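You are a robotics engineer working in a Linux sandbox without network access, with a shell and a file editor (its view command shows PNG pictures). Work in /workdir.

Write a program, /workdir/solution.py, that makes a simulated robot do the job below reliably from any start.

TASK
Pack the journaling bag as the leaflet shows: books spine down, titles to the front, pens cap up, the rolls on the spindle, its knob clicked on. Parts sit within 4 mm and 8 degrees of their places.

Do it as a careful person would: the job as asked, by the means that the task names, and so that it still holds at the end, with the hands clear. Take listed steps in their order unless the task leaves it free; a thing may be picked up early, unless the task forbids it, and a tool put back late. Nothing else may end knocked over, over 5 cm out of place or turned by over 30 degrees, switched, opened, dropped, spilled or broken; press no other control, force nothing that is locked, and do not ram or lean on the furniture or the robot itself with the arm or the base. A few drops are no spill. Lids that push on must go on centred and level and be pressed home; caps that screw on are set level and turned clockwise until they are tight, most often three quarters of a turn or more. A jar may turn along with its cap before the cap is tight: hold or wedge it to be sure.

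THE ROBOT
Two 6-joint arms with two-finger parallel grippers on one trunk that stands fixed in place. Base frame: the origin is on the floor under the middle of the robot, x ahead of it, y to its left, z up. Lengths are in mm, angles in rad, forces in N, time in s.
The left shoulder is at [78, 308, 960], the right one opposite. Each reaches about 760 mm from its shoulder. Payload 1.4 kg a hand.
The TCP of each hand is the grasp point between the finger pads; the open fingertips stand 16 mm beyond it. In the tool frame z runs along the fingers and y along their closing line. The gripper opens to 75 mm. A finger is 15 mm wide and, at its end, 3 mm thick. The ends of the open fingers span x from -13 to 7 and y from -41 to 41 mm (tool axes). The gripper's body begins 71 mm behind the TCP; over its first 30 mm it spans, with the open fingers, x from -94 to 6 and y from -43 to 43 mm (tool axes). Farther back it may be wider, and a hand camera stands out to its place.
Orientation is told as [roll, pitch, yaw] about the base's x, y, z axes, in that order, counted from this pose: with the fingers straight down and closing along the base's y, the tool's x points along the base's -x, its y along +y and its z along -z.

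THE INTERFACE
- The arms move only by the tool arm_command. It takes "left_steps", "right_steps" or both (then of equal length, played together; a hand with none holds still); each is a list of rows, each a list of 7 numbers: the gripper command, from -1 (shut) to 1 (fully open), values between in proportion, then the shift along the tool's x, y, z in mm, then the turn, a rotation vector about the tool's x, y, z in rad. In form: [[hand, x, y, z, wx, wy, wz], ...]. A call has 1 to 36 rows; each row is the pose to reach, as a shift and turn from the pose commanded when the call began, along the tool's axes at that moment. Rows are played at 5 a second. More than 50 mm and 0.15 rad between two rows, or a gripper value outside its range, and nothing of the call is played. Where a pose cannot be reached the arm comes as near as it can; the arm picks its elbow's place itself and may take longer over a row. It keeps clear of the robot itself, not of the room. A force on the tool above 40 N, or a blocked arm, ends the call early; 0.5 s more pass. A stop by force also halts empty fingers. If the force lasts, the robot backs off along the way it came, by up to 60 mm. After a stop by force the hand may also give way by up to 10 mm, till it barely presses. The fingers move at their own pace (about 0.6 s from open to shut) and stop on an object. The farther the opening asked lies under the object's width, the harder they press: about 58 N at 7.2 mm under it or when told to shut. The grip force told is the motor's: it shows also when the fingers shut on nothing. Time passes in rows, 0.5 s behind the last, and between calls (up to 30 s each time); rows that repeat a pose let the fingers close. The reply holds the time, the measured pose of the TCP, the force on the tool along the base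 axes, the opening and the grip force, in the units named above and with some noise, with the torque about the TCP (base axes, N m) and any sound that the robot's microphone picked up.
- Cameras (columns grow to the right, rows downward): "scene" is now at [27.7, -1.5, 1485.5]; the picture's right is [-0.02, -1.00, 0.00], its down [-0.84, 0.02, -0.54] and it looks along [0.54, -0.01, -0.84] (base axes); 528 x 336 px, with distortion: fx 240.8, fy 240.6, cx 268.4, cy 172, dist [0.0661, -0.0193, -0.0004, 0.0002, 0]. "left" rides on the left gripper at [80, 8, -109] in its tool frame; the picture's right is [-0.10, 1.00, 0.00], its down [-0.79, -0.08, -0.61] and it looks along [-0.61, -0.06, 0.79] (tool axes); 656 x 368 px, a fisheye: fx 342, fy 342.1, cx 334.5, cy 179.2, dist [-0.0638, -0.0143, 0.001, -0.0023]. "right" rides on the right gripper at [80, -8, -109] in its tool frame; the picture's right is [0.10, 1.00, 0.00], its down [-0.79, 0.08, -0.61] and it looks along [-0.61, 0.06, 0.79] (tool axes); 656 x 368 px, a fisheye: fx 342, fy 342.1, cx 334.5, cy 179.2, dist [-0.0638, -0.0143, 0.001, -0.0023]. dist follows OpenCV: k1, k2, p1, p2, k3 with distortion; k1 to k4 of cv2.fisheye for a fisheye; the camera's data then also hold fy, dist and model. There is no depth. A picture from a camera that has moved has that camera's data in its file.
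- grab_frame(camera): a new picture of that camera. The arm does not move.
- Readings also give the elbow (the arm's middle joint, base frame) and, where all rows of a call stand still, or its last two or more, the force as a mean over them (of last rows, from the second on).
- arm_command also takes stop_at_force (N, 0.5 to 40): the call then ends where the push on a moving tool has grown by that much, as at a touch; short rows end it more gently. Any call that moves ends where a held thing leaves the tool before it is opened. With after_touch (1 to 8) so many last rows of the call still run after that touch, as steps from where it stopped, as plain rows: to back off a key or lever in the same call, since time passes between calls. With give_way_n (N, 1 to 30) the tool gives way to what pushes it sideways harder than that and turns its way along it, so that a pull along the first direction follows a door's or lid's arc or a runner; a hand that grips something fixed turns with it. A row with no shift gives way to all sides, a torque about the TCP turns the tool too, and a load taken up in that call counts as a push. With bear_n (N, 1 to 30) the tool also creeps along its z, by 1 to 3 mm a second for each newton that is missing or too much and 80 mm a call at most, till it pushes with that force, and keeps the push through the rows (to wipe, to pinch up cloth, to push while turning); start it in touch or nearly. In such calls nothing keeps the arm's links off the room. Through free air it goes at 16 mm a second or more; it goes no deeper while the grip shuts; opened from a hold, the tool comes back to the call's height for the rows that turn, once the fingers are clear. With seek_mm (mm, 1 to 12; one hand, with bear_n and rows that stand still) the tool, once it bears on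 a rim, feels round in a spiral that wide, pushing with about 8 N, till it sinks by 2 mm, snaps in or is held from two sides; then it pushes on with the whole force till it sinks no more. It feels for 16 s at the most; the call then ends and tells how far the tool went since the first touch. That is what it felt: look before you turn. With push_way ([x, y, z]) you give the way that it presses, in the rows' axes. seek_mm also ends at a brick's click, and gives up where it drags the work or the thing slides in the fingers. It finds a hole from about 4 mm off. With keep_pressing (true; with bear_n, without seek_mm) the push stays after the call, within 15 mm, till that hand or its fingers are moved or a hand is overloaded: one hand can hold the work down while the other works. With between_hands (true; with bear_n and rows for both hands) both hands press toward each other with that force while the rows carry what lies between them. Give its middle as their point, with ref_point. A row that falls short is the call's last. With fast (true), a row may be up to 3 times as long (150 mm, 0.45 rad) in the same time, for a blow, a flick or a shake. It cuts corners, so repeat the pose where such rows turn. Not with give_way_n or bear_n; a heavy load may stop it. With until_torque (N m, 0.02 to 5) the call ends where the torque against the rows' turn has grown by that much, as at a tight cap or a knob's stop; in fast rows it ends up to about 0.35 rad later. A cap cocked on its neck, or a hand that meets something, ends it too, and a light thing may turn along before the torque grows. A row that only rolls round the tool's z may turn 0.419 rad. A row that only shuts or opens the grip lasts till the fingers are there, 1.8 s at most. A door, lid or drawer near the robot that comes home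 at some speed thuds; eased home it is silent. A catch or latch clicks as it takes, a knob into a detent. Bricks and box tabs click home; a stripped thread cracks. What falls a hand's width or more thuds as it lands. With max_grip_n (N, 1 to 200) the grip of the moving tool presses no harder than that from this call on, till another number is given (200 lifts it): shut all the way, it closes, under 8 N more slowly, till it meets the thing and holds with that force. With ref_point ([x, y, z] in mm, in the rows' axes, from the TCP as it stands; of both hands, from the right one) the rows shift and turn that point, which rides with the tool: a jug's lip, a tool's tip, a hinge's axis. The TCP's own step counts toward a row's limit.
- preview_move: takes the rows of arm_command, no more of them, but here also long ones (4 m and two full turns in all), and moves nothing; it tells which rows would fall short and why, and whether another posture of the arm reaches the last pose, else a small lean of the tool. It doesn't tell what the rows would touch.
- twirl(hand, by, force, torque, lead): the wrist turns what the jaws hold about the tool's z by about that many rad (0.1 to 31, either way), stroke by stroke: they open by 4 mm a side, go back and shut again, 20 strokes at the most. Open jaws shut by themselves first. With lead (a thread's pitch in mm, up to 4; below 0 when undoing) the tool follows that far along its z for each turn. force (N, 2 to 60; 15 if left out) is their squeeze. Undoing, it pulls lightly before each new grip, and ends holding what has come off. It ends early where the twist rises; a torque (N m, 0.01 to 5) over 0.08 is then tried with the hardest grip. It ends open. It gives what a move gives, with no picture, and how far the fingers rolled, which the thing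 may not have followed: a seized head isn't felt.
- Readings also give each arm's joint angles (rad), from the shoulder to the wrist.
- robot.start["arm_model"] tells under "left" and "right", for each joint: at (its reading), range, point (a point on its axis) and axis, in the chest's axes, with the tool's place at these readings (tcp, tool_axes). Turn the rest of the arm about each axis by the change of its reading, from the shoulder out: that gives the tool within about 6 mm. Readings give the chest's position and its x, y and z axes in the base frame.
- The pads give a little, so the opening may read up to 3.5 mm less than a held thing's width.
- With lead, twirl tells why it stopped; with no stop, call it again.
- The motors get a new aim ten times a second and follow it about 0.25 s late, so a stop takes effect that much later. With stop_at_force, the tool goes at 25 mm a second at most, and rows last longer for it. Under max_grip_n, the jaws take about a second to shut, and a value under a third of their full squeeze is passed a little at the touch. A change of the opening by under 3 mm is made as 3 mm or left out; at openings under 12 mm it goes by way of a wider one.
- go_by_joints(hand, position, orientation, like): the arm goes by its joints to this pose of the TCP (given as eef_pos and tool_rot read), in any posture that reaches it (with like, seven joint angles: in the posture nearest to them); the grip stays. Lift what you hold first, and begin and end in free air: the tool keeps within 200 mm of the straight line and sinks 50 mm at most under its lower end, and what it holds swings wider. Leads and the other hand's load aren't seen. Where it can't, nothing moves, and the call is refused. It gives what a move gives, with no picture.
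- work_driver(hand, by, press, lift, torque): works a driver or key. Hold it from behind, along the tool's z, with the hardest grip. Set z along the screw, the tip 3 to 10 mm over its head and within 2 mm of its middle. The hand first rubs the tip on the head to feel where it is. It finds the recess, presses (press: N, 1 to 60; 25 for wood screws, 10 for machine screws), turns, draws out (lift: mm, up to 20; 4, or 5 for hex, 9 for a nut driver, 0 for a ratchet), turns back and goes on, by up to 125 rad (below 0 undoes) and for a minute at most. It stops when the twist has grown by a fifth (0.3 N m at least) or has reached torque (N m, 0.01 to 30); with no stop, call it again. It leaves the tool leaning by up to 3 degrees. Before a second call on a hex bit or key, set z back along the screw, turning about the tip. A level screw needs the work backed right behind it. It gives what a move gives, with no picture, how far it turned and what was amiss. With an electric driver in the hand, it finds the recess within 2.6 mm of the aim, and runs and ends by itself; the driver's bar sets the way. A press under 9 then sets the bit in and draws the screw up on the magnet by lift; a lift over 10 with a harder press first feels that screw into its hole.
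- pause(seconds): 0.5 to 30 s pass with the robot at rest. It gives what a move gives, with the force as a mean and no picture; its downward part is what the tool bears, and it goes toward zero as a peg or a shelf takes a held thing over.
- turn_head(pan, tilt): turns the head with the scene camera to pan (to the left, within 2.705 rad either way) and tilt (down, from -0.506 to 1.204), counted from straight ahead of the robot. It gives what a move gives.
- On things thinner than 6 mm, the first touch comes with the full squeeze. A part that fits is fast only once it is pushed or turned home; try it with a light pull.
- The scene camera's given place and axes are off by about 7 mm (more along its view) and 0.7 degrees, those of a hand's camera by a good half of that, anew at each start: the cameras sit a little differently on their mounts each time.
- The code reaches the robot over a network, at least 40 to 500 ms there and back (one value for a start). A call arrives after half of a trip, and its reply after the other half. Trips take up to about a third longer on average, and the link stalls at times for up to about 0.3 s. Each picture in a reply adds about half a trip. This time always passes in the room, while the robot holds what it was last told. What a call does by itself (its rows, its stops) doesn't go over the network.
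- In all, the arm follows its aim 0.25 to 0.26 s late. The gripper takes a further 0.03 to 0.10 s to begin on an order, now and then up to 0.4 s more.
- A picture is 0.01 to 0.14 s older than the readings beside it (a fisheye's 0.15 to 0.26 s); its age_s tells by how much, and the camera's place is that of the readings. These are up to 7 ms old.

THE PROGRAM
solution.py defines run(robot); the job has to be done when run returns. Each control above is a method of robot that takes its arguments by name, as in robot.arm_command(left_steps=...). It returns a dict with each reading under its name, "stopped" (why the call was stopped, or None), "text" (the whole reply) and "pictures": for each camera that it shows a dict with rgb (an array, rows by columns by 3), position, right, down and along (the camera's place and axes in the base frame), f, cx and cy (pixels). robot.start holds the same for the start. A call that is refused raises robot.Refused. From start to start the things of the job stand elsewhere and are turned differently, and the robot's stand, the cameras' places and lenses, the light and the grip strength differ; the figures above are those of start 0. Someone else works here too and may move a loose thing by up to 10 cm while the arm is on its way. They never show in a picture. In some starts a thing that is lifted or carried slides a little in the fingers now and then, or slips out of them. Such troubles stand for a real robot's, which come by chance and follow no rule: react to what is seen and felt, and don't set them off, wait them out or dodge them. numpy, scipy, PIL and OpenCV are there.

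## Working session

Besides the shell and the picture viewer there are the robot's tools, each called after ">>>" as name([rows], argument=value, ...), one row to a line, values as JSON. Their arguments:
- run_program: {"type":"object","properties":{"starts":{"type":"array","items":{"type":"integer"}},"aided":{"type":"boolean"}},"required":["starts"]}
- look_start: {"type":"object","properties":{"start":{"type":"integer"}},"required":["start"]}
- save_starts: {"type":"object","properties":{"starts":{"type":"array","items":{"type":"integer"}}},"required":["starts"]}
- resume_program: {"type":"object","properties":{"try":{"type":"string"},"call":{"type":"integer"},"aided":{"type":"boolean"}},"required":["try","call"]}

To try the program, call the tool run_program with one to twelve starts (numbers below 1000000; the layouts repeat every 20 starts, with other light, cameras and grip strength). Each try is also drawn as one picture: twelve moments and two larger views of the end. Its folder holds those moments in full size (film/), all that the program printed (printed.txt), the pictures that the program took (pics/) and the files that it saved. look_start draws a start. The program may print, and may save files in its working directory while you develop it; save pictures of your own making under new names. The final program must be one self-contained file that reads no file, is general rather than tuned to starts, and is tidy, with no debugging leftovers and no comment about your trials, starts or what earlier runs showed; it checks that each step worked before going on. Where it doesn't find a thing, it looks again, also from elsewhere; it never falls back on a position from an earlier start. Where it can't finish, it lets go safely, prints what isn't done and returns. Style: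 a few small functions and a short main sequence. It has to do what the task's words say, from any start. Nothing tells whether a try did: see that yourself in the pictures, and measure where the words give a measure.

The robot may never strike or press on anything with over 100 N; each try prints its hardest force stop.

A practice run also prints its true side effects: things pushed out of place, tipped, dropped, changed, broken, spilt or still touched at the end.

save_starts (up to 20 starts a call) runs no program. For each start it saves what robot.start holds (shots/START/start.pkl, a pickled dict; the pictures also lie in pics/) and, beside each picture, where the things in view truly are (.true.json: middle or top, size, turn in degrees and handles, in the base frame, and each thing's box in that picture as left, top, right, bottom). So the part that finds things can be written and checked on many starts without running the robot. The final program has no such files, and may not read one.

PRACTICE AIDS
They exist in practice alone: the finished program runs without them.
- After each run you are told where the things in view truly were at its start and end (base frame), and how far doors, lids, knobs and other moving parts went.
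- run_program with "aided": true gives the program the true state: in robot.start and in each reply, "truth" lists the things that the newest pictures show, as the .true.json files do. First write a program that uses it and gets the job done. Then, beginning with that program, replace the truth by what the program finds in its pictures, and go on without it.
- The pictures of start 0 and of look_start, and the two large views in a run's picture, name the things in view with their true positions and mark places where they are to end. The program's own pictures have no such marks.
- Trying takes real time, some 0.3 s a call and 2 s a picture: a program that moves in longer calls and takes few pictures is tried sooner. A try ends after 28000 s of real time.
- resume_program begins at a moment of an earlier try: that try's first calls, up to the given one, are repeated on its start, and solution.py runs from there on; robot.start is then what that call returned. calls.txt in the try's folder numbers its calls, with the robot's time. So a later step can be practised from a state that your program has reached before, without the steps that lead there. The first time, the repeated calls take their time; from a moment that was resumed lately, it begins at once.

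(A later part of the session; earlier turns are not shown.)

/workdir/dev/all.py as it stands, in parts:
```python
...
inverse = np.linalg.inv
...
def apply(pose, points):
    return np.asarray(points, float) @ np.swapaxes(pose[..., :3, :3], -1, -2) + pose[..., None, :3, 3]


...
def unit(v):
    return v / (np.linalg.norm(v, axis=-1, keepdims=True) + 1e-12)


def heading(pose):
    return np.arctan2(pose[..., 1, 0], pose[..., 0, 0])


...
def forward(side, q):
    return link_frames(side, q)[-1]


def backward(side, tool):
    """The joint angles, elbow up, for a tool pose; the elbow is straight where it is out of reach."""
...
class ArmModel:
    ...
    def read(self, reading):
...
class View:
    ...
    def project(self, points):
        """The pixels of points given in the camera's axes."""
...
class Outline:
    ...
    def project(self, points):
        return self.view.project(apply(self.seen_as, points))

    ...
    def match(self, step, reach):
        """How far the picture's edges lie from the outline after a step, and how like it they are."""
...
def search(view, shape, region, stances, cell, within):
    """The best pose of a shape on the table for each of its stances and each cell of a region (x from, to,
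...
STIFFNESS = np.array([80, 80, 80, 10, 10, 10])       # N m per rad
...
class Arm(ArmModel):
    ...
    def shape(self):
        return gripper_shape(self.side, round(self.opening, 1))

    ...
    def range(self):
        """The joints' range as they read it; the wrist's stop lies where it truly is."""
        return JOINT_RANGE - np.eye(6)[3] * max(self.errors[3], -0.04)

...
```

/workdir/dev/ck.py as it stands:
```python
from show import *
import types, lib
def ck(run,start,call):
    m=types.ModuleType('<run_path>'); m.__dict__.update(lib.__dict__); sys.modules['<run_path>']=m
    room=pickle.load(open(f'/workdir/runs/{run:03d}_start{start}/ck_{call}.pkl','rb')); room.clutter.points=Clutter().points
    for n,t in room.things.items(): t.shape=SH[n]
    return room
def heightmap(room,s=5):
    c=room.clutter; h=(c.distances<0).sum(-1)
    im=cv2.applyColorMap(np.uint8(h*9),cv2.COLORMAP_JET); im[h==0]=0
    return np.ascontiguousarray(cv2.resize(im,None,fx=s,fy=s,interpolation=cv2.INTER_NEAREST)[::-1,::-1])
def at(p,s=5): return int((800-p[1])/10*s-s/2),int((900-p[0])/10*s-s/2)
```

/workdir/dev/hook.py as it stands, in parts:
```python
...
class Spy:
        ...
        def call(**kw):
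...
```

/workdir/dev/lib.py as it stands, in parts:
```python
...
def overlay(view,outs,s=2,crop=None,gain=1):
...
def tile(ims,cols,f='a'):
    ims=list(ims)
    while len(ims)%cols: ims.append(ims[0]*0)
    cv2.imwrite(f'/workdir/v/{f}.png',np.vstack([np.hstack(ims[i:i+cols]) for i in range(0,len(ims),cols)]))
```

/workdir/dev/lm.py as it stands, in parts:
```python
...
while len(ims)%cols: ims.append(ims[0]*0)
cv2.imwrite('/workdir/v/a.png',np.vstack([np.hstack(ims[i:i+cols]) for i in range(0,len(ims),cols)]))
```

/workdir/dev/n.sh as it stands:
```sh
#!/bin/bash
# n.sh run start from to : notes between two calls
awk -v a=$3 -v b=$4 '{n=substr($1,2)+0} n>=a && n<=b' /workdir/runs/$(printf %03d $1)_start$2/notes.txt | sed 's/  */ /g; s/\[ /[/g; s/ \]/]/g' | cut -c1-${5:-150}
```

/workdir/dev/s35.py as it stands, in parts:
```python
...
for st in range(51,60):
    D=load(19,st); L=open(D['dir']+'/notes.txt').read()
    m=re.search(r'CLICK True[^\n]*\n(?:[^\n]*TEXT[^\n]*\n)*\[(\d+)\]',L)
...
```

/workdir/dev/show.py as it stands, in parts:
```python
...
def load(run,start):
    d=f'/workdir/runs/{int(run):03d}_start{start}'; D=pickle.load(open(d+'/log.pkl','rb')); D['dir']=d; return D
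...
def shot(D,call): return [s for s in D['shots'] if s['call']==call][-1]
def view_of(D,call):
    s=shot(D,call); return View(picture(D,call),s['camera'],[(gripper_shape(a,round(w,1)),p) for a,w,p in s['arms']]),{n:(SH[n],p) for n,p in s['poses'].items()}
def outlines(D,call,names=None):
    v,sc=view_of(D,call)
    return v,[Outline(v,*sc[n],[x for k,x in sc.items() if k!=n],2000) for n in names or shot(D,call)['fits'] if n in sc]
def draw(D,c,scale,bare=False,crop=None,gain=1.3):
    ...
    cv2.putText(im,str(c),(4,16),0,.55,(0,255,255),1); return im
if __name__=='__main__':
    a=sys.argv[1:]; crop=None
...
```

```bash
cd /workdir/dev; export OMP_NUM_THREADS=1 OPENBLAS_NUM_THREADS=1; cat > s36.py <<'E'
from show import *
def foot(run,st,c,name,w=130,s=3,gain=1.8):
    D=load(run,st); v,sc=view_of(D,c); n=[k for k in sc if k.startswith(name)][0]; _,o=outlines(D,c,['bag',n])
    at=v.project(apply(inverse(v.pose)@sc[n][1],[(0,0,5)]))[0]; im=np.ascontiguousarray(overlay(v,o,s,(at,w),gain)); cv2.putText(im,f'{st}/{c}',(4,16),0,.55,(0,255,255),1); return im
if __name__=='__main__':
    a=[foot(19,55,c,'red') for c in (360,366,372)]+[foot(19,51,351,'orange')]
    b=[draw(load(19,55),360,1.19),draw(load(19,51),351,1.19)]; b=np.hstack(b); a=np.hstack(a)
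    cv2.imwrite('/workdir/v/a.png',np.vstack([a,b[:,:a.shape[1]]]))
E
rm -f ../v/a.png; python s36.py
```

```text
(no output)
```

View /workdir/v/a.png

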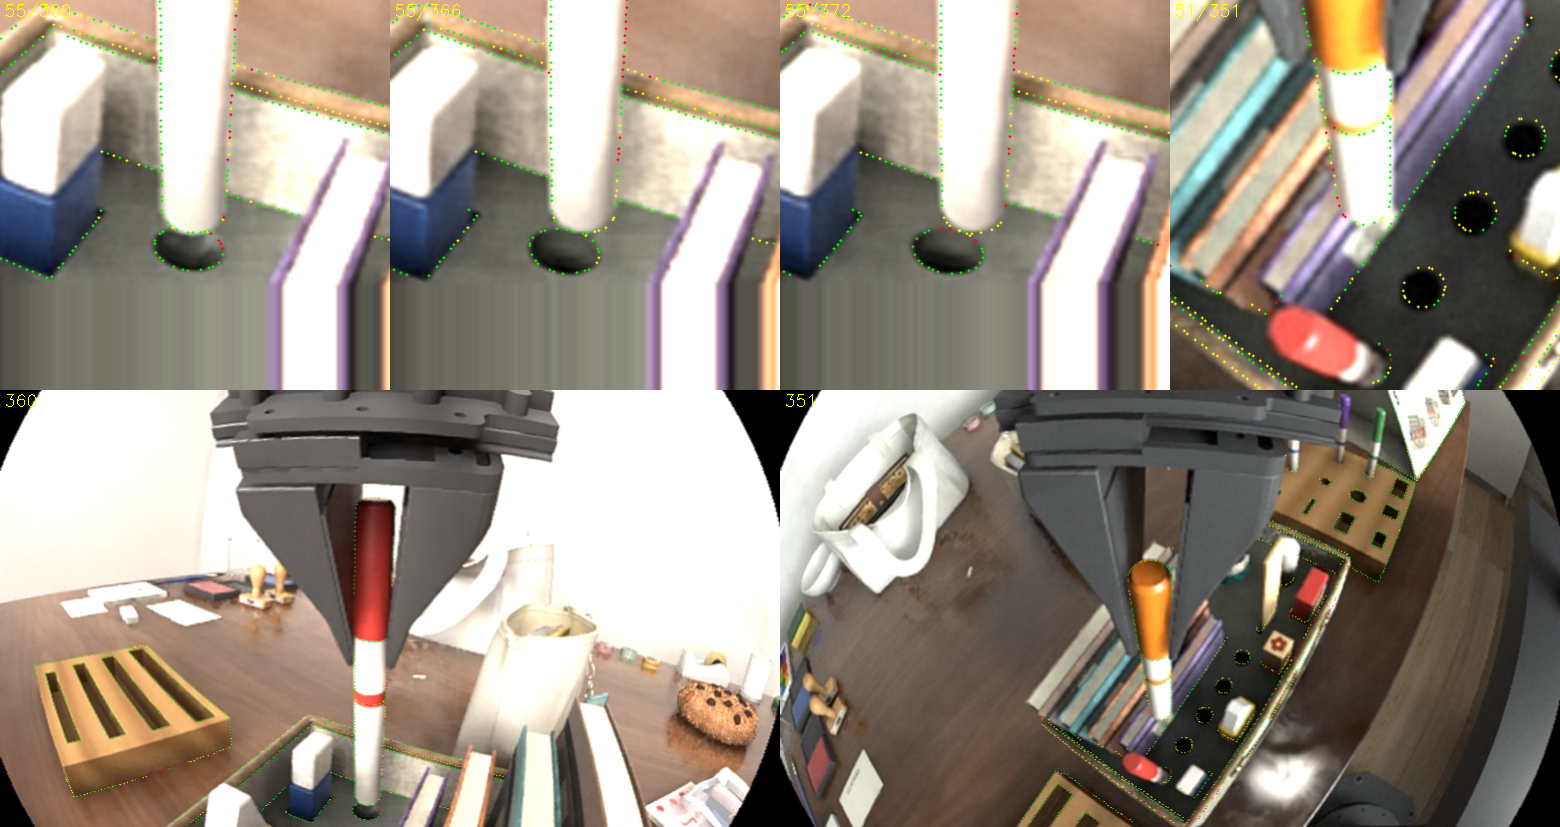

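```bash
cd /workdir/dev; export OMP_NUM_THREADS=1 OPENBLAS_NUM_THREADS=1; cat > s37.py <<'E'
from show import *
import re
num=lambda s:np.array(s.split(),float)
for st in (53,56,51,55):
    D=load(19,st); L=open(D['dir']+'/notes.txt').read().split('\n'); n=0
    for i,l in enumerate(L):
        m=re.match(r'\[(\d+)\] ENTER (\w+ pen) (\w+)',l)
        if not m: continue
        n+=1
        if n>(14 if st==53 else 7 if st!=55 else 4): break
        c=int(m[1]); mv=[re.search(r'\] \[([^]]*)\] \[([^]]*)\] xyz \[([^]]*)\].*F \[([^]]*)',x) for x in L[i-3:i]]
        if not all(mv): continue
        way=unit(num(mv[0][1])); R=np.array([way,way[::-1]*(-1,1)]); f=lambda x:np.r_[R@num(x[3])[:2],num(x[3])[2]].round(1)
        s0=shot(D,c-3); pen=m[2]; a=[x for x in s0['arms'] if np.linalg.norm(x[2][:3,3]-s0['poses'][pen][:3,3])<150][0]; k=s0['arms'].index(a) if 0 else [x[0] for x in s0['arms']].index(a[0])
        loc=inverse(a[2])@s0['poses'][pen]; out=''
        if m[3]=='False':
            try:
                s1=shot(D,c+3); l1=inverse(s1['arms'][k][2])@s1['poses'][pen]; d=(inverse(loc)@l1)[:3,3]; out=f'slid {np.r_[R@d[:2],d[2]].round(1)}'
            except Exception: pass
        print(st,pen[:3],m[3][0],f'tilt{num(mv[0][2])[0]:.0f} lever{np.linalg.norm(loc[:3,3]):.0f} padaxis{abs(way@loc[1,:2]):.1f}',f(mv[0]),f(mv[1]),f(mv[2]),num(mv[2][4])[2],out)
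E
python s37.py | sed 's/  */ /g; s/\[ /[/g; s/ \]/]/g'; grep -h "SINK.*pen" ../runs/019_start5[36]/notes.txt | sed 's/  */ /g' | cut -c1-100 | head -8
```

```text
53 red F tilt8 lever105 padaxis0.7 [-0.7 -0.6 -1.2] [8.1 1.8 -2.4] [7.6 1.3 -2.6] 1.4 slid [3. -2.7 0.1]
53 red F tilt8 lever105 padaxis0.7 [1.4 1.3 -4.8] [8.6 -0.8 -2.4] [8.3 -0.8 -2.7] 1.8 slid [0.2 -0. -0.]
53 red F tilt8 lever105 padaxis0.7 [-2. -0.1 -3.1] [10.7 2.4 -2.5] [10. 1.9 -2.6] 3.1 slid [0.1 0.1 -0.]
53 red F tilt8 lever105 padaxis0.7 [2.1 -0.9 -5.1] [8.8 -0.1 -2.6] [8.1 -0.4 -2.4] 2.8 slid [0. 0.1 -0.]
53 red F tilt8 lever105 padaxis0.7 [-3. -1.1 -2.9] [10.8 0.4 -2.5] [10.4 0.2 -2.5] 1.9 slid [0.2 -0.2 0.1]
53 red F tilt8 lever105 padaxis0.7 [0.8 -0.6 -3.3] [8.3 1.3 -2.5] [7.4 0.8 -2.2] 7.6 
53 red F tilt8 lever105 padaxis0.7 [1.1 1. -4.1] [11.9 1.7 -2.8] [11. 1.5 -3.3] 3.3 slid [0.9 -0.8 0.1]
53 red T tilt8 lever105 padaxis1.0 [-1.8 0.4 -2.5] [2.1 -2.2 -8.8] [0.2 0. -10.] 1.6 
53 ora F tilt8 lever108 padaxis0.9 [1. -1.4 -3.9] [12.2 1.1 -2.3] [7.2 -0.4 -2.6] 2.1 slid [0.1 0.2 0.1]
53 ora F tilt8 lever108 padaxis1.0 [-1.6 -0.6 -3.1] [4.1 0.5 -2.3] [3.5 0.8 -2.5] 1.6 slid [0. 0. 0.]
53 ora F tilt8 lever108 padaxis0.9 [-3.1 -0.6 -2.6] [7.2 -0.3 -2.4] [6.5 -0.4 -2.2] 2.6 slid [0.1 0. 0.1]
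53 ora F tilt8 lever108 padaxis0.3 [-2.9 -1.6 -2.5] [11.3 1.2 -2.] [5.1 3.1 -2.1] 3.4 slid [-0. -0. 0.2]
53 ora F tilt8 lever108 padaxis0.3 [-3.4 -1.1 -2.] [7.9 0.6 -2.] [4.6 1.4 -2.1] 4.7 slid [-0.1 -0. 0.2]
53 ora T tilt8 lever108 padaxis1.0 [-2.7 0.5 -2.] [1.6 1.5 -9.] [-0.2 2.6 -12.4] -1.4 
56 red T tilt8 lever106 padaxis1.0 [0.1 -3.1 -1.7] [2. -0.5 -13.2] [0.9 -1.2 -16.] -0.4 
56 ora F tilt8 lever106 padaxis0.9 [-1.8 2.1 -2.5] [9.8 3.5 -1.5] [8.3 2.5 -1.5] 3.8 slid [-0.8 -1.3 0.4]
56 ora T tilt8 lever106 padaxis0.9 [-1.9 1.1 -2.3] [1.3 0.8 -9.7] [-0.5 0.8 -14.3] -1.3 
56 gre F tilt8 lever118 padaxis0.9 [-2.8 0.1 -2.6] [6.2 2.4 -1.9] [5.6 1.6 -1.5] 4.9 slid [-0.3 -0.2 0.4]
56 gre T tilt8 lever118 padaxis0.3 [-3.3 0.1 -2.] [2.7 0.7 -10.] [-0.4 0.9 -11.4] 0.8 
56 blu T tilt8 lever109 padaxis0.9 [-3.5 0. -2.4] [1.9 2.5 -11.7] [-0.8 1. -14.] 0.1 
56 pur T tilt8 lever127 padaxis0.7 [-1.7 -2. -2.6] [2.4 -0.7 -8.9] [0.1 -1.8 -13.] -0.4 
51 red F tilt8 lever109 padaxis1.0 [-2.5 -1.2 -1.8] [4.6 1.6 -1.8] [3.7 1.4 -1.8] 3.5 slid [0.1 -2.4 0.1]
51 red F tilt8 lever108 padaxis0.7 [2.5 0.2 -3.9] [7.4 0.6 -1.8] [6.5 0.4 -1.9] 3.0 slid [-0.4 0.5 0.]
51 red T tilt8 lever108 padaxis1.0 [0.5 -1.7 -4.2] [2.2 -0.2 -8.5] [-0.4 0.9 -10.2] -0.2 
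51 ora T tilt8 lever108 padaxis0.9 [-1.7 -1.8 -4.8] [1.1 -0.9 -10.4] [-2.2 -1.1 -13.3] -1.0 
51 ora T tilt8 lever109 padaxis0.3 [-2.7 -0.7 -6.1] [0. -0.9 -12.] [-2.3 0.2 -13.8] 0.1 
51 gre T tilt8 lever91 padaxis0.7 [-2.2 0.4 -2.3] [2.5 0.4 -9.5] [0.9 -0.2 -11.6] -0.4 
51 blu F tilt8 lever111 padaxis1.0 [1.1 1.2 -5.4] [11.7 2.1 -2.9] [10.8 1.5 -2.9] 2.6 slid [0.2 -1. 0.5]
55 red F tilt8 lever91 padaxis0.5 [-1.4 0.4 -4.9] [6.3 -3.3 -2.1] [2.6 -2.3 -1.8] 1.6 slid [0.7 0.2 0.2]
55 red F tilt8 lever91 padaxis0.5 [-1.6 1.7 -3.3] [7. -3.9 -2.1] [1.6 0.4 -1.5] 0.2 slid [0.4 0.1 0.1]
55 red F tilt8 lever91 padaxis0.5 [-0.7 2.1 -3.3] [6.5 -1. -2.2] [2.4 -2. -2.3] 4.3 slid [0.1 -0.1 0.1]
55 red F tilt8 lever91 padaxis0.5 [-1.1 1.3 -5.1] [5.9 -2.1 -1.8] [1.9 -2.6 -2.1] 3.3 slid [0.2 -0.1 0.]
[481] SINK red pen True xyz [ 0.5 -1. -47.4] deg [ 0.1 0.1 -0.1] F [ 0.6 -0.3 3.6]
[530] SINK orange pen True xyz [ 0.1 0.9 -46.6] deg [ 0.2 -0.2 0.1] F [2.7 1.1 3.3]
[600] SINK green pen True xyz [ 0.8 0.2 -46.8] deg [ 0.1 -0.1 -0.5] F [2.1 0.7 5.3]
[648] SINK blue pen True xyz [ 0.1 0.2 -47.1] deg [ 0.1 -0.1 -0.5] F [ 0.7 -1.2 3.7]
[666] SINK purple pen True xyz [ -0.5 0.5 -47.2] deg [-0.1 0.1 -0.1] F [1.3 1.2 5. ]
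[370] SINK red pen True xyz [ 0.6 -1. -46.4] deg [ 0.2 0.2 -0.1] F [1.5 3.3 4.9]
[394] SINK orange pen True xyz [ 0.8 1.1 -46. ] deg [-0. -0.3 -0.5] F [-0.3 -1.2 3.1]
[419] SINK green pen True xyz [ 1.7 -0.1 -46. ] deg [ 0.3 -0.4 -0. ] F [ 1. -0.1 4.8]
```

```bash
cd /workdir/dev; export OMP_NUM_THREADS=1 OPENBLAS_NUM_THREADS=1; cat > s38.py <<'E'
from show import *
import re
num=lambda s:np.array(s.split(),float)
K=STIFFNESS*1000.; rows=[]
for st in range(51,60):
    D=load(19,st); L=open(D['dir']+'/notes.txt').read().split('\n')
    for i,l in enumerate(L):
        m=re.match(r'\[(\d+)\] ENTER (\w+ \w+|\w+) (True|False)',l)
        if not m or 'roll' in m[2] and 'corr' not in m[2]: continue
        c=int(m[1]); mv=[re.search(r'\] \[([^]]*)\] \[([^]]*)\] xyz \[([^]]*)\].*F \[([^]]*)',x) for x in L[i-3:i]]
        if not all(mv): continue
        try: s0=shot(D,c-3)
        except Exception: continue
        n=m[2]; P=s0['poses'][n]; a=min(s0['arms'],key=lambda x:np.linalg.norm(x[2][:3,3]-P[:3,3])); loc=inverse(a[2])@P; q=backward(a[0],a[2])
        p=apply(forward(a[0],q+1e-3*np.eye(7,6,-1)),[loc[:3,3]])[:,0]; J=(p[1:]-p[0]).T/1e-3; C=J/K@J.T
        way=P[:2,:2]@unit(num(mv[0][1])); way=unit(way); lift=-(C[2,:2]@np.linalg.solve(C[:2,:2],way))
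        rows.append(('pen' in n,m[3]=='True',lift,C[2,2],way@C[:2,:2]@way))
R=np.array(rows)
for pen in (1,0):
    for lo,hi in ((-2,-.25),(-.25,-.08),(-.08,.08),(.08,.25),(.25,2)):
        k=(R[:,0]==pen)&(R[:,2]>=lo)&(R[:,2]<hi); print('pen' if pen else 'other',lo,hi,int(R[k,1].sum()),'/',k.sum())
print(np.percentile(R[R[:,0]==1][:,3:],[10,50,90],axis=0))
E
python s38.py
```

```text
pen -2 -0.25 0 / 0
pen -0.25 -0.08 1 / 1
pen -0.08 0.08 2 / 2
pen 0.08 0.25 9 / 14
pen 0.25 2 13 / 100
other -2 -0.25 7 / 10
other -0.25 -0.08 8 / 10
other -0.08 0.08 12 / 15
other 0.08 0.25 34 / 35
other 0.25 2 12 / 18
[[ 3.89  9.87]
 [ 5.82 10.78]
 [ 7.78 13.25]]
```

```bash
cd /workdir; g() { dev/n.sh 19 $1 $2 $3 200 | sed 's/\(block\|rack\|leafle\):[^ ]* *//g; s/\] \[[0-9.-]* [0-9.-]*\] xyz/] xyz/; s/deg.*F/F/' | grep -v "appraise\|slide 80" | cut -c1-${4:-115}; }; grep -h "found\|MISSING" runs/019_start50/notes.txt | head -7 | tr '\n' ' '; echo; awk '/===== teal/{p=1} p{print; if(++n>6) exit}' runs/019_start50/notes.txt | cut -c1-130; echo; grep -h "MISSING" runs/019_start5[1-9]/notes.txt | cut -c1-40 | tr '\n' ' '; echo; for s in 54 55 56 59 53; do echo "-- $s"; grep -B2 "MISHAP the \(grip\|corr\|knob\|ink\|sketch\|ruler\|left\|right\)" runs/019_start$s/notes.txt | sed 's/  */ /g; s/\(block\|rack\|leafle\|bag\):[^ ]* *//g' | grep -v "^--\|TEXT" | cut -c1-105 | head -$([ $s = 54 ] && echo 19 || echo 6); done
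```

```text
[47] found teal roll [540.1 162.9] -2.0 [47] found cream roll [448.8 268. ] 0.0 [47] found black roll [468.2 348.6] -3.0 [47] found knob [377.7 264.6] 6.0 [47] found correction roller [ 570.  -216.5] -5.0 [47] found peg stamp [ 336.5 -320.8] 25.0 [47] found ink pad [ 374.1 -510.7] 9.0 
[123] ===== teal roll
[123] PLAN teal roll left 8.4 w41 [ 0.   0.  18.7] [ 0. -0. -1.] rack [ 60.  -38.5]
[126]   look l rack:0.44/761/2.9 teal r:0.70/693/1.1 cream :0.54/327/1.9 knob:0.33>0.45/150/1.9
[128]   look l rack:0.42/788/0.8 teal r:0.64/727/0.4 cream :0.53/345/0.8 knob:0.44/155/0.8
[131]   look l rack:0.42/816/1.0 teal r:0.59/724/2.9 cream :0.52/366/1.1 black :0.49/112/0.7 knob:0.43/160/0.2
[131] taken 40.5 [-0.3  0.   1.6 -0.  -0.2 -0.2]
[131] insertion cost 2.8 gap 0

[39] MISSING knob [0. 0.] 0.0 [216] MISSING knob [0. 0.] 0.0 [252] MISSING knob [0. 0.] 0.0 
-- 54
[120] look l travel:0.57/640/0.3
[121] STOPPED stopped in row 14 (left hand): the force on the tool passed its limit at 40 N (the readings
[121] MISHAP the left arm was stopped
[250] PLAN correction roller right 5.0 w12 [ 2.1 -0. 70.7] [-0.3 0. -1. ] bag [-40. -53.8]
[252] look r correc:0.00/0/0.0 
[252] MISHAP the correction roller is not where it was
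[262] look r correc:0.27/170/0.5
[265] look r correc:0.32/162/0.8
[266] MISHAP the grip on the correction roller has failed
[274] look r correc:0.31>0.34/161/0.6
[277] look r correc:0.31/173/0.3
[278] MISHAP the grip on the correction roller has failed
[327] PLAN ink pad right 41.3 w35 [ 0. 7.4 48.1] [-0. -0.9 -0.4] bag [ 85.8 -53.8]
[329] look r ink pa:0.00/0/0.0 
[329] MISHAP the ink pad is not where it was
[334] look r ink pa:0.00/0/0.0 
[335] STOPPED stopped in row 10 (right hand): the force on the tool passed its limit at 45 N (the reading
[335] MISHAP the right arm was stopped
[336] PLAN ink pad right 41.3 w35 [-0. 7.4 48.1] [-0. -0.9 -0.4] bag [ 85.8 -53.8]
-- 55
[203] PLAN knob left 1.0 w17 [ 0.5 -0.9 24.7] [-0.1 0.1 -1. ] bag [85. 32.]
[205] look l knob:0.29/214/1.4
[205] MISHAP the knob is not where it was
[247] PLAN correction roller right 2.8 w12 [-5.7 -0. 68.7] [ 0.7 0. -0.7] bag [-40. -53.8]
[250] look r correc:0.00/0/0.0 peg st:0.47/160/1.4
[250] MISHAP the correction roller is not where it was
-- 56
[195] STOPPED stopped in row 4 (left hand): the held thing left the tool; the commanded pose is now the m
[195] MISHAP the knob has slipped out
[251] STOPPED stopped in row 3 (left hand): the held thing left the tool; the commanded pose is now the m
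[251] MISHAP the grip on the correction roller has failed
-- 59
[87] PLAN sketchbook left 3.7 w14 [ -0. -0. 104.] [-0. 0. -1.] bag [-45. 36.]
[90] look l sketch:0.30>0.32/957/4.8 cream :0.53/302/4.8 black :0.43/123/3.8 knob:0.44/67/1.8
[90] MISHAP the sketchbook is not where it was
-- 53
[392] PLAN ruler right 1.1 w4 [ 1. -0. 107.9] [-0.1 0. -1. ] bag [ 52. -27.9]
[394] look r ruler:0.26/208/2.6
[394] MISHAP the ruler is not where it was
```

```bash
cd /workdir/dev; export OMP_NUM_THREADS=1 OPENBLAS_NUM_THREADS=1; ./n.sh 19 50 132 150 200 | sed 's/\(block\|leafle\):[^ ]* *//g; s/deg.*F/F/' | grep -v appraise | cut -c1-110 | head -9; cat > m.py <<'E'
# m.py run cols scale start:call.. : pictures from several starts
from show import *
a=sys.argv; ims=[]
for x in a[4:]:
    s,c=x.split(':'); im=draw(load(a[1],s),int(c),float(a[3])); cv2.putText(im,s,(50,16),0,.55,(0,255,0),1); ims.append(im)
tile(ims,int(a[2]))
E
rm -f ../v/a.png; python m.py 19 3 0.8 54:252 54:265 54:334 55:205 55:250 53:394 59:90 50:131 50:136
```

```text
[133] look l bag:0.49/1170/1.3 rack:0.43>0.47/1605/2.0 teal r:0.67/730/1.4 knob:0.40/119/1.9
[134] slide -5 [-0.2 -0.7 -0.9] [1.3 1.2 4.8]
[134] SINK teal roll True xyz [0.3 -0.7 -0.9] F [1.3 1.2 4.8]
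[137] look l bag:0.51/1215/2.1 rack:0.42>0.48/1725/2.2 teal r:0.69/677/1.4 knob:0.37/113/0.3
[137] PLAN teal roll right 3.2 w41 [-0.5 -0.9 18.6] [0.1 0.1 -1.] bag [85. 32.]
[140] look r bag:0.49/1186/1.5 rack:0.42>0.45/1782/1.9 teal r:0.07>0.08/557/7.9 cream :0.44>0.49/61/0.7 black 
[140] MISHAP the teal roll is not where it was
[141] slide 80 [-1.4 0.3 81.7] [2.2 1.9 0.]
[143] look r bag:0.51/1360/0.7 rack:0.47/1489/1.2 teal r:0.10>0.11/455/2.5 cream :0.38/207/1.8 black :0.44/174Traceback (most recent call last):
  File "/workdir/dev/show.py", line 18, in draw
    try: v,o=outlines(D,c)
             ~~~~~~~~^^^^^
  File "/workdir/dev/show.py", line 15, in outlines
    v,sc=view_of(D,call)
         ~~~~~~~^^^^^^^^
  File "/workdir/dev/show.py", line 13, in view_of
    s=shot(D,call); return View(picture(D,call),s['camera'],[(gripper_shape(a,round(w,1)),p) for a,w,p in s['arms']]),{n:(SH[n],p) for n,p in s['poses'].items()}
  File "/workdir/dev/show.py", line 11, in shot
    def shot(D,call): return [s for s in D['shots'] if s['call']==call][-1]
                             ~~~~~~~~~~~~~~~~~~~~~~~~~~~~~~~~~~~~~~~~~~^^^^
IndexError: list index out of range

During handling of the above exception, another exception occurred:

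Traceback (most recent call last):
  File "/workdir/dev/m.py", line 5, in <module>
    s,c=x.split(':'); im=draw(load(a[1],s),int(c),float(a[3])); cv2.putText(im,s,(50,16),0,.55,(0,255,0),1); ims.append(im)
                         ~~~~^^^^^^^^^^^^^^^^^^^^^^^^^^^^^^^^^
  File "/workdir/dev/show.py", line 19, in draw
    except IndexError: p=picture(D,c); v,o=View(p,given_pose(p),[]),[]
                         ~~~~~~~^^^^^
  File "/workdir/dev/show.py", line 7, in picture
    (cam,p),=D['log'][call-1][2]['pictures'].items(); p=dict(p)
    ^^^^^^^^
ValueError: not enough values to unpack (expected 1, got 0)
```

View /workdir/v/a.png

```text
The path /workdir/v/a.png does not exist. Please provide a valid path.
```

```bash
cd /workdir/dev; export OMP_NUM_THREADS=1 OPENBLAS_NUM_THREADS=1; rm -f ../v/a.png; python m.py 19 3 0.8 54:252 54:265 54:334 55:205 55:250 53:394 59:90 50:137 50:140
```

```text
(no output)
```

View /workdir/v/a.png

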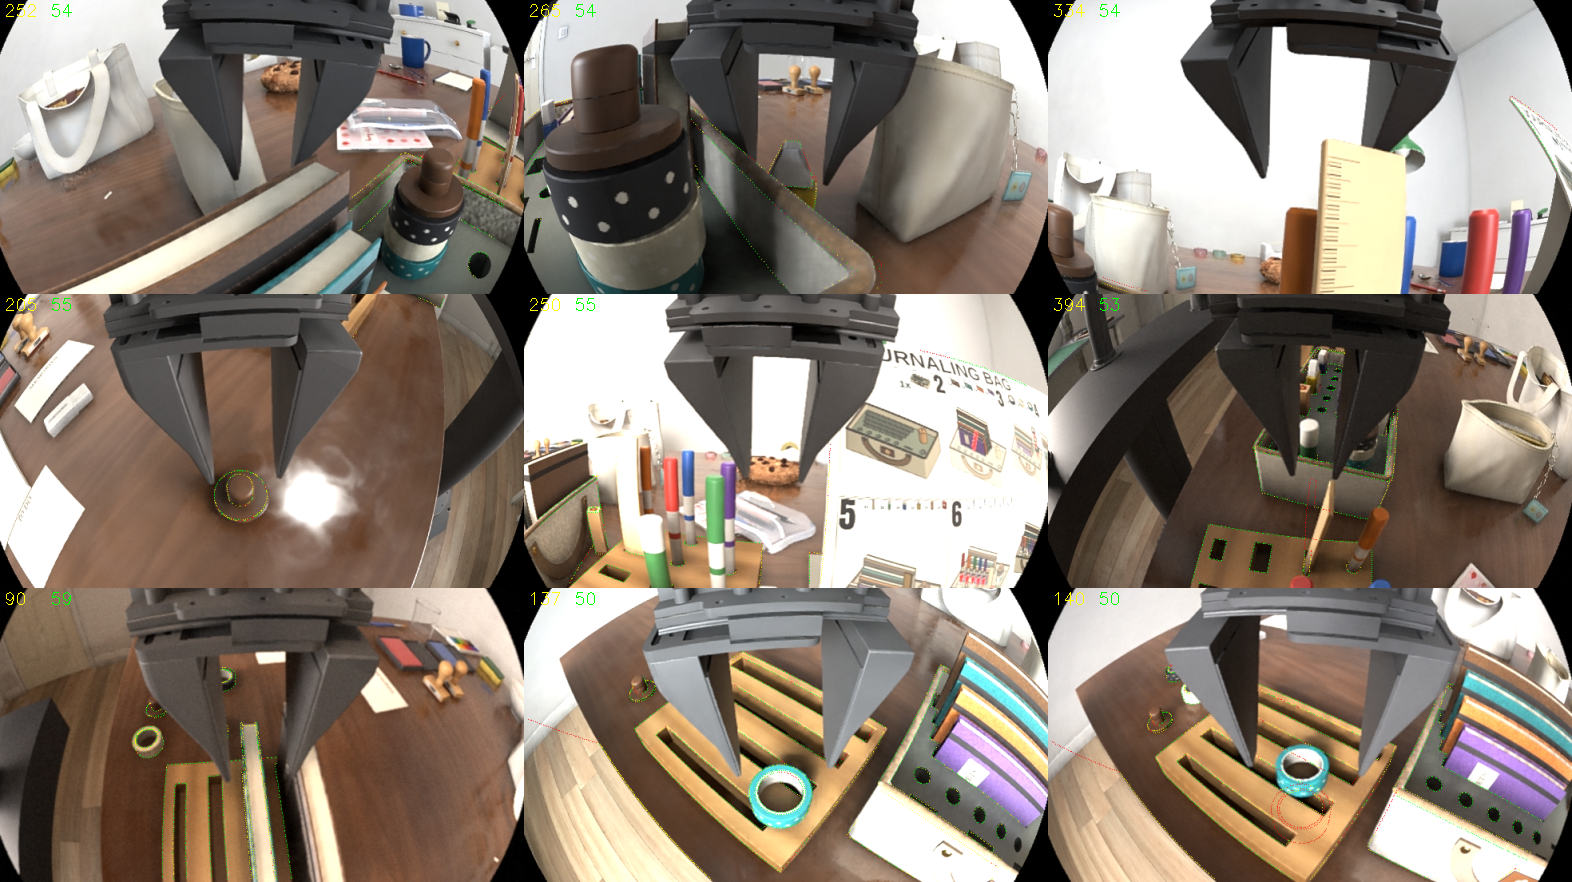

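```bash
cd /workdir/dev; export OMP_NUM_THREADS=1 OPENBLAS_NUM_THREADS=1; grep -n "=====\|MISHAP\|GIVEN\|PLAN\|found\|MISSING\|TEXT" ../runs/019_start50/notes.txt | cut -d: -f2- | sed 's/  */ /g' | tail -12 | cut -c1-100; ls ../runs/019_start50/ck* ../runs/019_start54/ck* | sed 's/.*start//' | tr '\n' ' '; python - <<'E'
from ck import *
for st in range(50,60):
    D=load(19,st); P=D['shots'][-1]['poses']; P0=[s for s in D['shots'] if s['call']>30][0]['poses']; print(st,'leaflet' in P0 and (P0['leaflet'][:2,3].round(),np.degrees(heading(P0['leaflet'])).round()),P0['block'][:2,3].round(),end='; ')
D=load(19,54); print([(i,D['log'][i-1][2]['right_gripper_width']) for i in (266,278,291,292,293) if 'right_gripper_width' in D['log'][i-1][2]])
E
rm -f ../v/a.png; python - <<'E'
import cv2,glob,numpy as np
a=[cv2.imread(sorted(glob.glob(f'/workdir/runs/019_start{s}/pics/000_scene.png'))[0]) for s in (50,54,58)]
a=[cv2.resize(x[50:260,120:470],None,fx=1.5,fy=1.5,interpolation=cv2.INTER_CUBIC) for x in a]; cv2.imwrite('/workdir/v/a.png',np.hstack(a))
E
```

```text
[137] PLAN teal roll right 3.2 w41 [-0.5 -0.9 18.6] [ 0.1 0.1 -1. ] bag [85. 32.]
[140] MISHAP the teal roll is not where it was
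[151] MISSING teal roll [376.5 38.8] -30.0
[187] MISSING teal roll [375.8 37.4] -30.0
[194] GIVEN UP teal roll
[194] ===== cream roll
[194] PLAN cream roll left 9.0 w41 [ 0. -0. 18.7] [-0. 0. -1.] rack [-60. 37.5]
[208] PLAN cream roll right 3.8 w41 [-4.7 1.3 17. ] [ 0.6 -0.2 -0.8] bag [85. 32.]
[227] PLAN cream roll right 2.3 w41 [ 0.7 0.7 18.6] [-0.1 -0.1 -1. ] bag [85. 32.]
[245] PLAN cream roll right 1.9 w41 [ 0.7 0.7 18.6] [-0.1 -0.1 -1. ] bag [85. 32.]
[263] PLAN cream roll right 1.6 w41 [ 1. 0. 18.6] [-0.1 0. -1. ] bag [85. 32.]
[283] PLAN cream roll right 1.8 w41 [-2.2 2.2 18.1] [ 0.3 -0.3 -0.9] bag [85. 32.]
50/ck_102.pkl 50/ck_123.pkl 50/ck_194.pkl 50/ck_47.pkl 50/ck_65.pkl 50/ck_83.pkl 54/ck_133.pkl 54/ck_151.pkl 54/ck_169.pkl 54/ck_188.pkl 54/ck_219.pkl 54/ck_250.pkl 54/ck_303.pkl 54/ck_327.pkl 54/ck_354.pkl 54/ck_378.pkl 54/ck_41.pkl 54/ck_60.pkl 54/ck_78.pkl 54/ck_96.pkl 50 (array([ 306., -182.]), np.float64(90.0)) [ 468. -377.]; 51 (array([ 339., -444.]), np.float64(-97.0)) [ 421. -306.]; 52 (array([ 289., -396.]), np.float64(-97.0)) [ 352. -245.]; 53 (array([ 332., -443.]), np.float64(-98.0)) [ 427. -322.]; 54 (array([ 383., -449.]), np.float64(-98.0)) [ 463. -294.]; 55 (array([ 383., -346.]), np.float64(-98.0)) [ 460. -223.]; 56 (array([ 288., -396.]), np.float64(-97.0)) [ 352. -247.]; 57 (array([ 279., -394.]), np.float64(-98.0)) [ 319. -238.]; 58 (array([ 395., -438.]), np.float64(-97.0)) [ 476. -287.]; 59 (array([ 287., -382.]), np.float64(-99.0)) [ 337. -257.]; [(266, 28.6), (278, 9.2), (291, 11.1), (293, 11.1)]
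```

View /workdir/v/a.png

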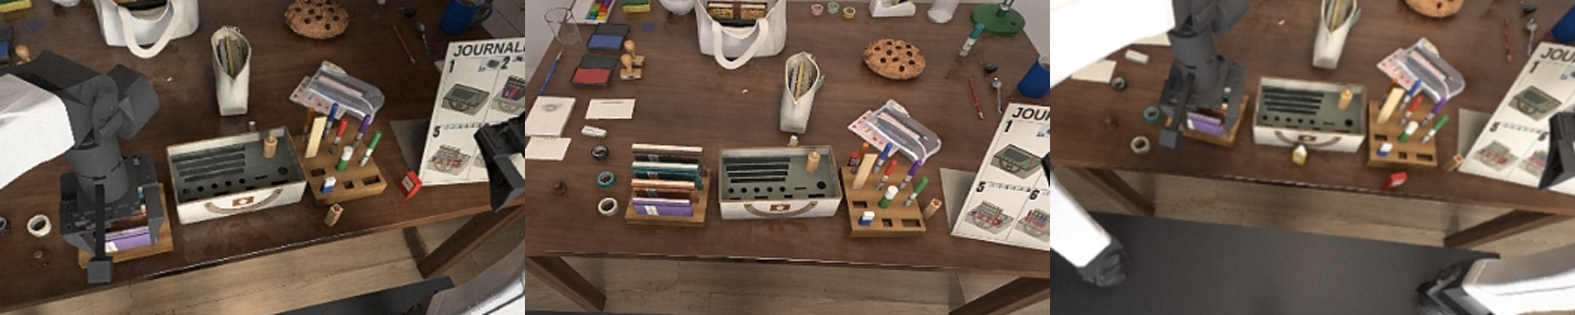

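```bash
cd /workdir; ls runs/019_start50/film | tr '\n' ' '; grep -c . runs/019_start50/calls.txt; grep "turn_head" runs/019_start50/calls.txt | head -5; rm -f v/a.png; python - <<'E'
import cv2,glob,numpy as np
F=sorted(glob.glob('/workdir/runs/019_start50/film/*.png')); a=[cv2.imread(f) for f in F]; print([x.shape for x in a][:1])
a=[cv2.resize(x,(390,int(390*x.shape[0]/x.shape[1])),interpolation=cv2.INTER_AREA) for x in a[:12]]
cv2.imwrite('/workdir/v/a.png',np.vstack([np.hstack(a[i:i+4]) for i in (0,4,8)]))
E
```

```text
00_0s.png 01_30s.png 02_50s.png 03_90s.png 04_126s.png 05_194s.png 06_244s.png 07_306s.png 08_391s.png 09_519s.png 10_648s.png 11_770s.png 301
5 12.0 s turn_head
7 30.4 s turn_head
[(400, 640, 3)]
```

View /workdir/v/a.png

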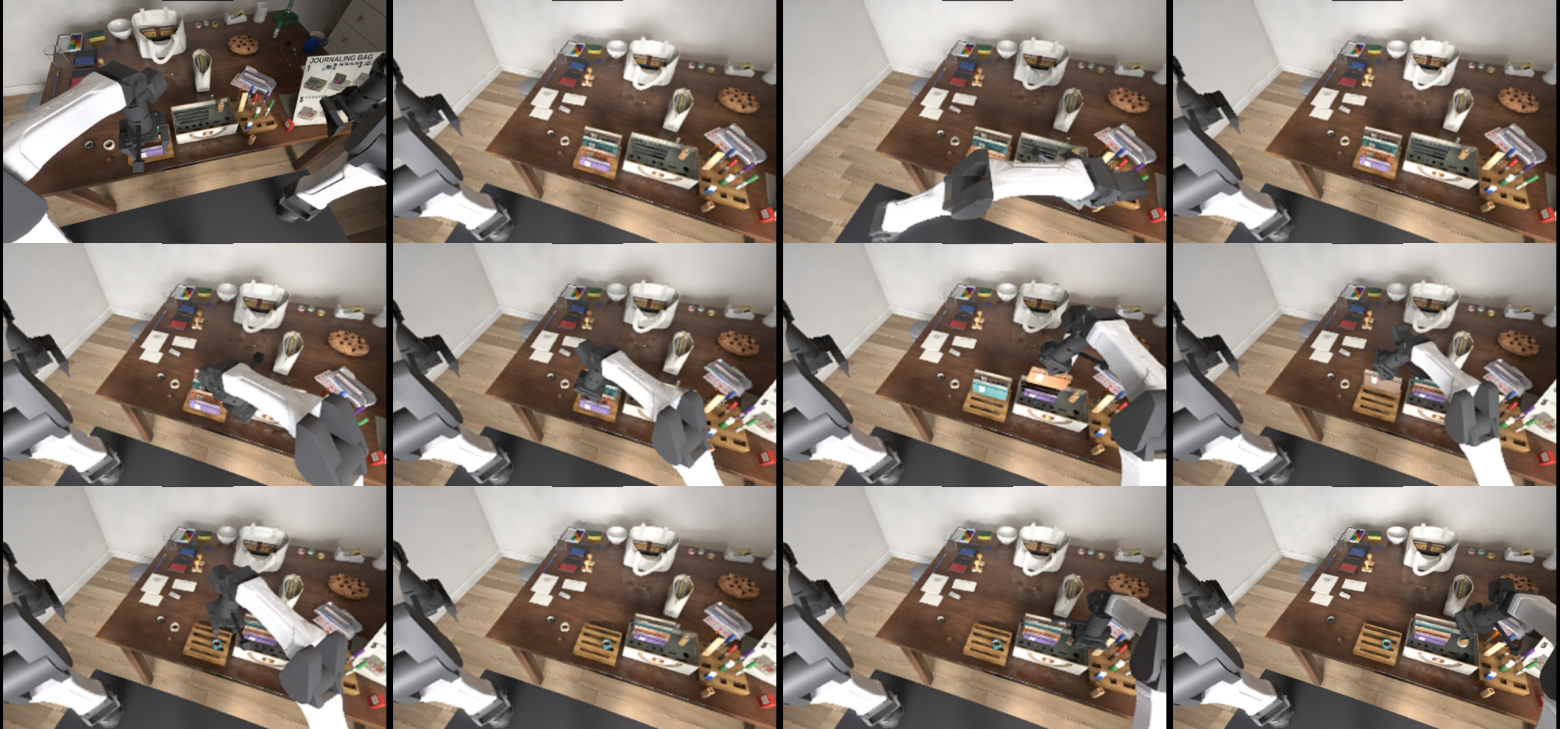

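```bash
cd /workdir; rm -f v/a.png; python - <<'E'
import cv2,glob,numpy as np
x=cv2.imread('/workdir/runs/019_start50/film.png'); print(x.shape); h=x.shape[0]
y=x[int(h*.58):]; cv2.imwrite('/workdir/v/a.png',cv2.resize(y,(1300,int(1300*y.shape[0]/y.shape[1])),interpolation=cv2.INTER_AREA))
E
```

```text
(1000, 1280, 3)
```

View /workdir/v/a.png

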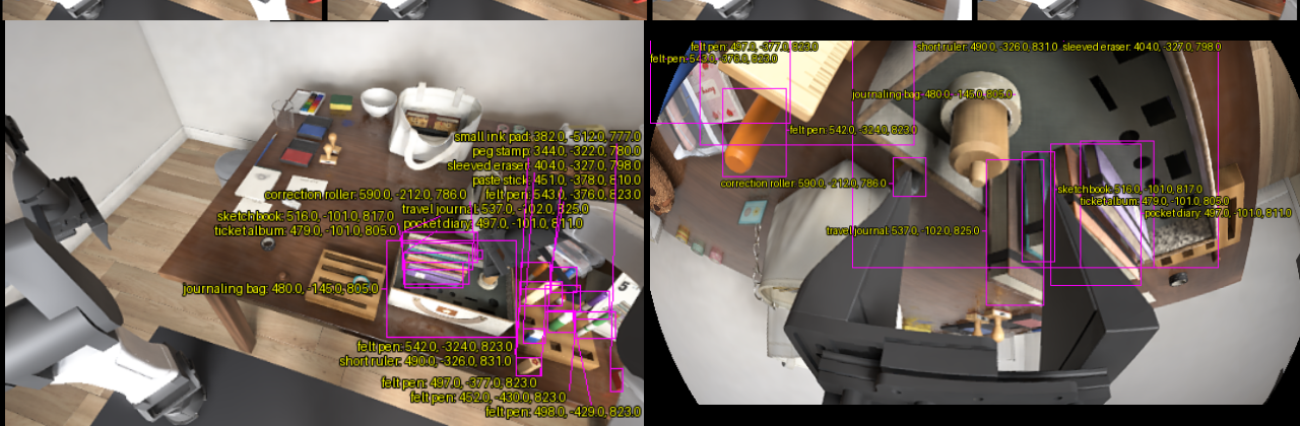

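```bash
cd /workdir; rm -f v/a.png; python - <<'E'
import cv2,glob,numpy as np
F=sorted(glob.glob('/workdir/runs/019_start50/film/*.png')); a=[cv2.imread(F[i])[110:330,400:640] for i in (1,9,10,11)]
cv2.imwrite('/workdir/v/a.png',cv2.resize(np.hstack(a),None,fx=1.5,fy=1.5,interpolation=cv2.INTER_CUBIC))
E
```

```text
(no output)
```

View /workdir/v/a.png

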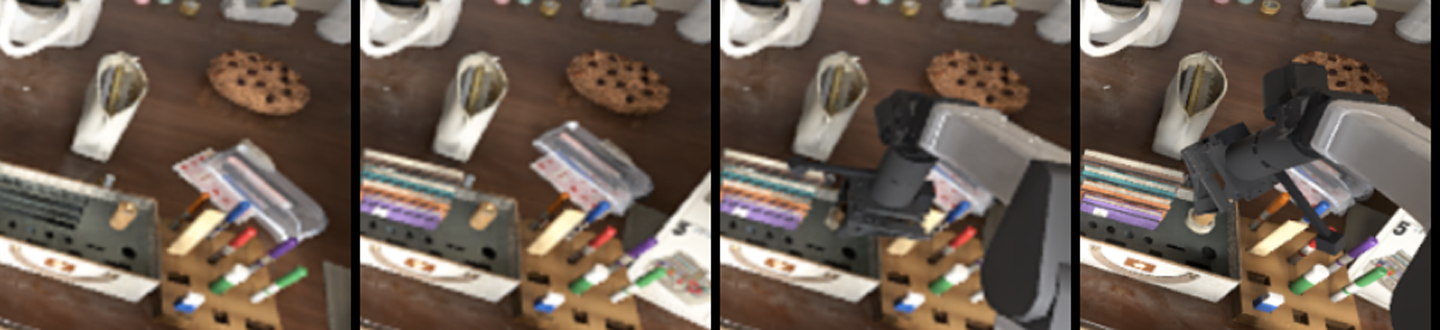

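```bash
cd /workdir; g() { dev/n.sh 19 $1 $2 $3 200 | sed 's/\(block\|rack\|leafle\):[^ ]* *//g; s/\] \[[0-9.-]* [0-9.-]*\] xyz/] xyz/; s/ move \[[^]]*\]/ mv/' | grep -v "appraise\|slide 80" | cut -c1-${4:-105}; }; g 54 106 123; echo; g 54 250 281 | grep -v "look" ; echo; awk '/===== eraser/{p=1} p{print; if(++n>19) exit}' runs/019_start53/notes.txt | sed 's/  */ /g; s/\(block\|rack\|leafle\):[^ ]* *//g; s/ move \[[^]]*\]/ mv/' | cut -c1-110; echo; grep -B9 "MISSING knob" runs/019_start58/notes.txt | head -10 | grep -i "apprai\|knob" | cut -c1-70; grep "found knob" runs/01[0-7]_start{18,38}/notes.txt 2>/dev/null
```

```text
[106] mv [-1. -1.] xyz [-3.8 -2.8 25.8] deg [-0. 0.2 0.5] F [2.4 -1.3 3.8]
[107] look l bag:0.51/848/1.3 travel:0.37>0.55/514/3.5 correc:0.60>0.65/128/4.0
[108] mv [-1. -1.] xyz [13.3 -1.8 10.3] deg [0.4 -2.3 -0.6] F [-4. 1.3 3.6]
[109] look l bag:0.52/867/3.2 travel:0.27>0.59/410/24.6 correc:0.26>0.60/115/5.3
[110] mv [9.2 4.2] xyz [17.8 -4.3 12.6] deg [-0.2 -2.7 -0.9] F [0.6 -1.1 5.1]
[111] mv [9.2 4.2] xyz [18.2 -4.6 12.6] deg [0.4 -3.1 -1.5] F [1.2 -2.5 7.6]
[111] ENTER travel journal False
[112] slide 12 [-4.9 -4.8 14.6] [-1.7 0. -1.3]
[113] mv [1. 1.] xyz [6.5 -4. 13.4] deg [-3.9 -1.6 -1.1] F [-2.8 0.9 0.4]
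[114] look l bag:0.34/414/1.6 travel:0.37>0.57/655/26.2
[115] mv [1. 1.] xyz [-7.8 1.4 28.] deg [-3.5 -0.4 1.1] F [-1.6 4.3 14.6]
[116] mv [1. 1.] xyz [-5.4 4.1 29.4] deg [-1.6 -1.6 1.9] F [-4.1 3.5 12.1]
[117] mv [1. 1.] xyz [-5.1 4.1 30.] deg [-0.4 -1.9 1.8] F [-2.7 3.2 13.2]
[117] ENTER travel journal False
[118] slide 12 [1.6 6.1 29.6] [-3.4 1.1 2.]
[119] mv [1. 1.] xyz [-3.8 2.2 28.1] deg [-3.1 0.2 1.3] F [-3.8 1.8 7.3]
[120] look l bag:0.34/136/1.9 travel:0.57/640/0.3
[121] STOPPED stopped in row 14 (left hand): the force on the tool passed its limit at 40 N (the readings
[121] MISHAP the left arm was stopped
[122] insertion cost 1.7 gap 16

[250] PACKED eraser [0.3 -0.1 -0.] [1.5 0.5]
[250] ===== correction roller
[250] PLAN correction roller right 5.0 w12 [2.1 -0. 70.7] [-0.3 0. -1.] bag [-40. -53.8]
[252] MISHAP the correction roller is not where it was
[255] PLAN correction roller right 4.5 w22 [0. 4. 69.9] [-0. -0.5 -0.9] bag [-40. -53.8]
[266] MISHAP the grip on the correction roller has failed
[270] PLAN correction roller right 4.0 w22 [0. 4. 69.9] [-0. -0.5 -0.9] bag [-40. -53.8]
[278] MISHAP the grip on the correction roller has failed

[202] ===== eraser
[202] PLAN eraser right 1.4 w22 [-0. -2.1 53.7] [ 0. 0.3 -1. ] bag [-99.8 -53.8]
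[205] look r bag:0.56/1266/4.2 eraser:0.73/209/0.6 correc:0.51/214/0.8
[207] look r bag:0.48/882/1.5 eraser:0.65/266/0.6 correc:0.50/389/0.2 ink pa:0.41/65/0.5
[210] look r bag:0.56/1236/0.7 eraser:0.49>0.59/286/8.6 correc:0.54/293/0.0
[210] taken 19.9 [ 5.2 0. 0.1 0.1 -2. -0.1]
[210] insertion cost 1.3 gap 5
[212] look r bag:0.58/2086/1.7 eraser:0.32>0.55/235/8.0
[213] mv [1. 1.] [8. 8.] xyz [-1.1 -1.7 6.7] deg [-7.9 7.7 0.5] F [-1.6 -0.7 -0.6]
[214] look r bag:0.58/2387/2.3 eraser:0.51/201/2.5
[215] mv [1. 1.] [8. 8.] xyz [ 2.6 -4.1 -5.1] deg [-8.4 7. -0.3] F [ 0.5 -0.4 0.2]
[216] mv [1. 1.] [8. 8.] xyz [ 3.7 -1.2 -6.9] deg [-0.6 -0.6 -0.1] F [-0.7 -0.8 0.4]
[217] mv [1. 1.] [8. 8.] xyz [ 3.2 -1.2 -7.2] deg [-0.3 -0.6 -0.1] F [1.6 1. 6.5]
[217] ENTER eraser True
[218] slide -17 [-1.4 -2.7 -7.4] [-1.8 -1.5 6. ]
[219] slide -29 [-1. -2.3 -8.5] [-0.2 -0.9 10.2]
[220] slide -37 [-0.9 -2.2 -8.9] [ 0.3 -0.2 11.8]
[220] SINK eraser False xyz [ 2.4 -0.1 -8.8] deg [ 0.5 0. -0.1] F [ 0.3 -0.2 11.8]
[221] slide 12 [ 1.8 1.4 25. ] [ 0.8 -0.2 -0.1]
[222] mv [1. 1.] [8. 8.] xyz [-2.4 -2.7 9.1] deg [-8.2 8. 0.1] F [ 1.2 0.8 -0.6]

[39]   appraise 12 22 0.58 [466.2 367.6]
[39]   appraise 12 22 0.31 [551.8 482.4]
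[39]   appraise 12 22 0.48 [369.4 373.5]
[39]   appraise 12 22 0.32 [552.3 482.1]
[39]   appraise 12 22 0.50 [551.1 482. ]
[39]   appraise 12 21 0.25 [ 673.7 -414.4]
[39] MISSING knob [0. 0.] 0.0
```

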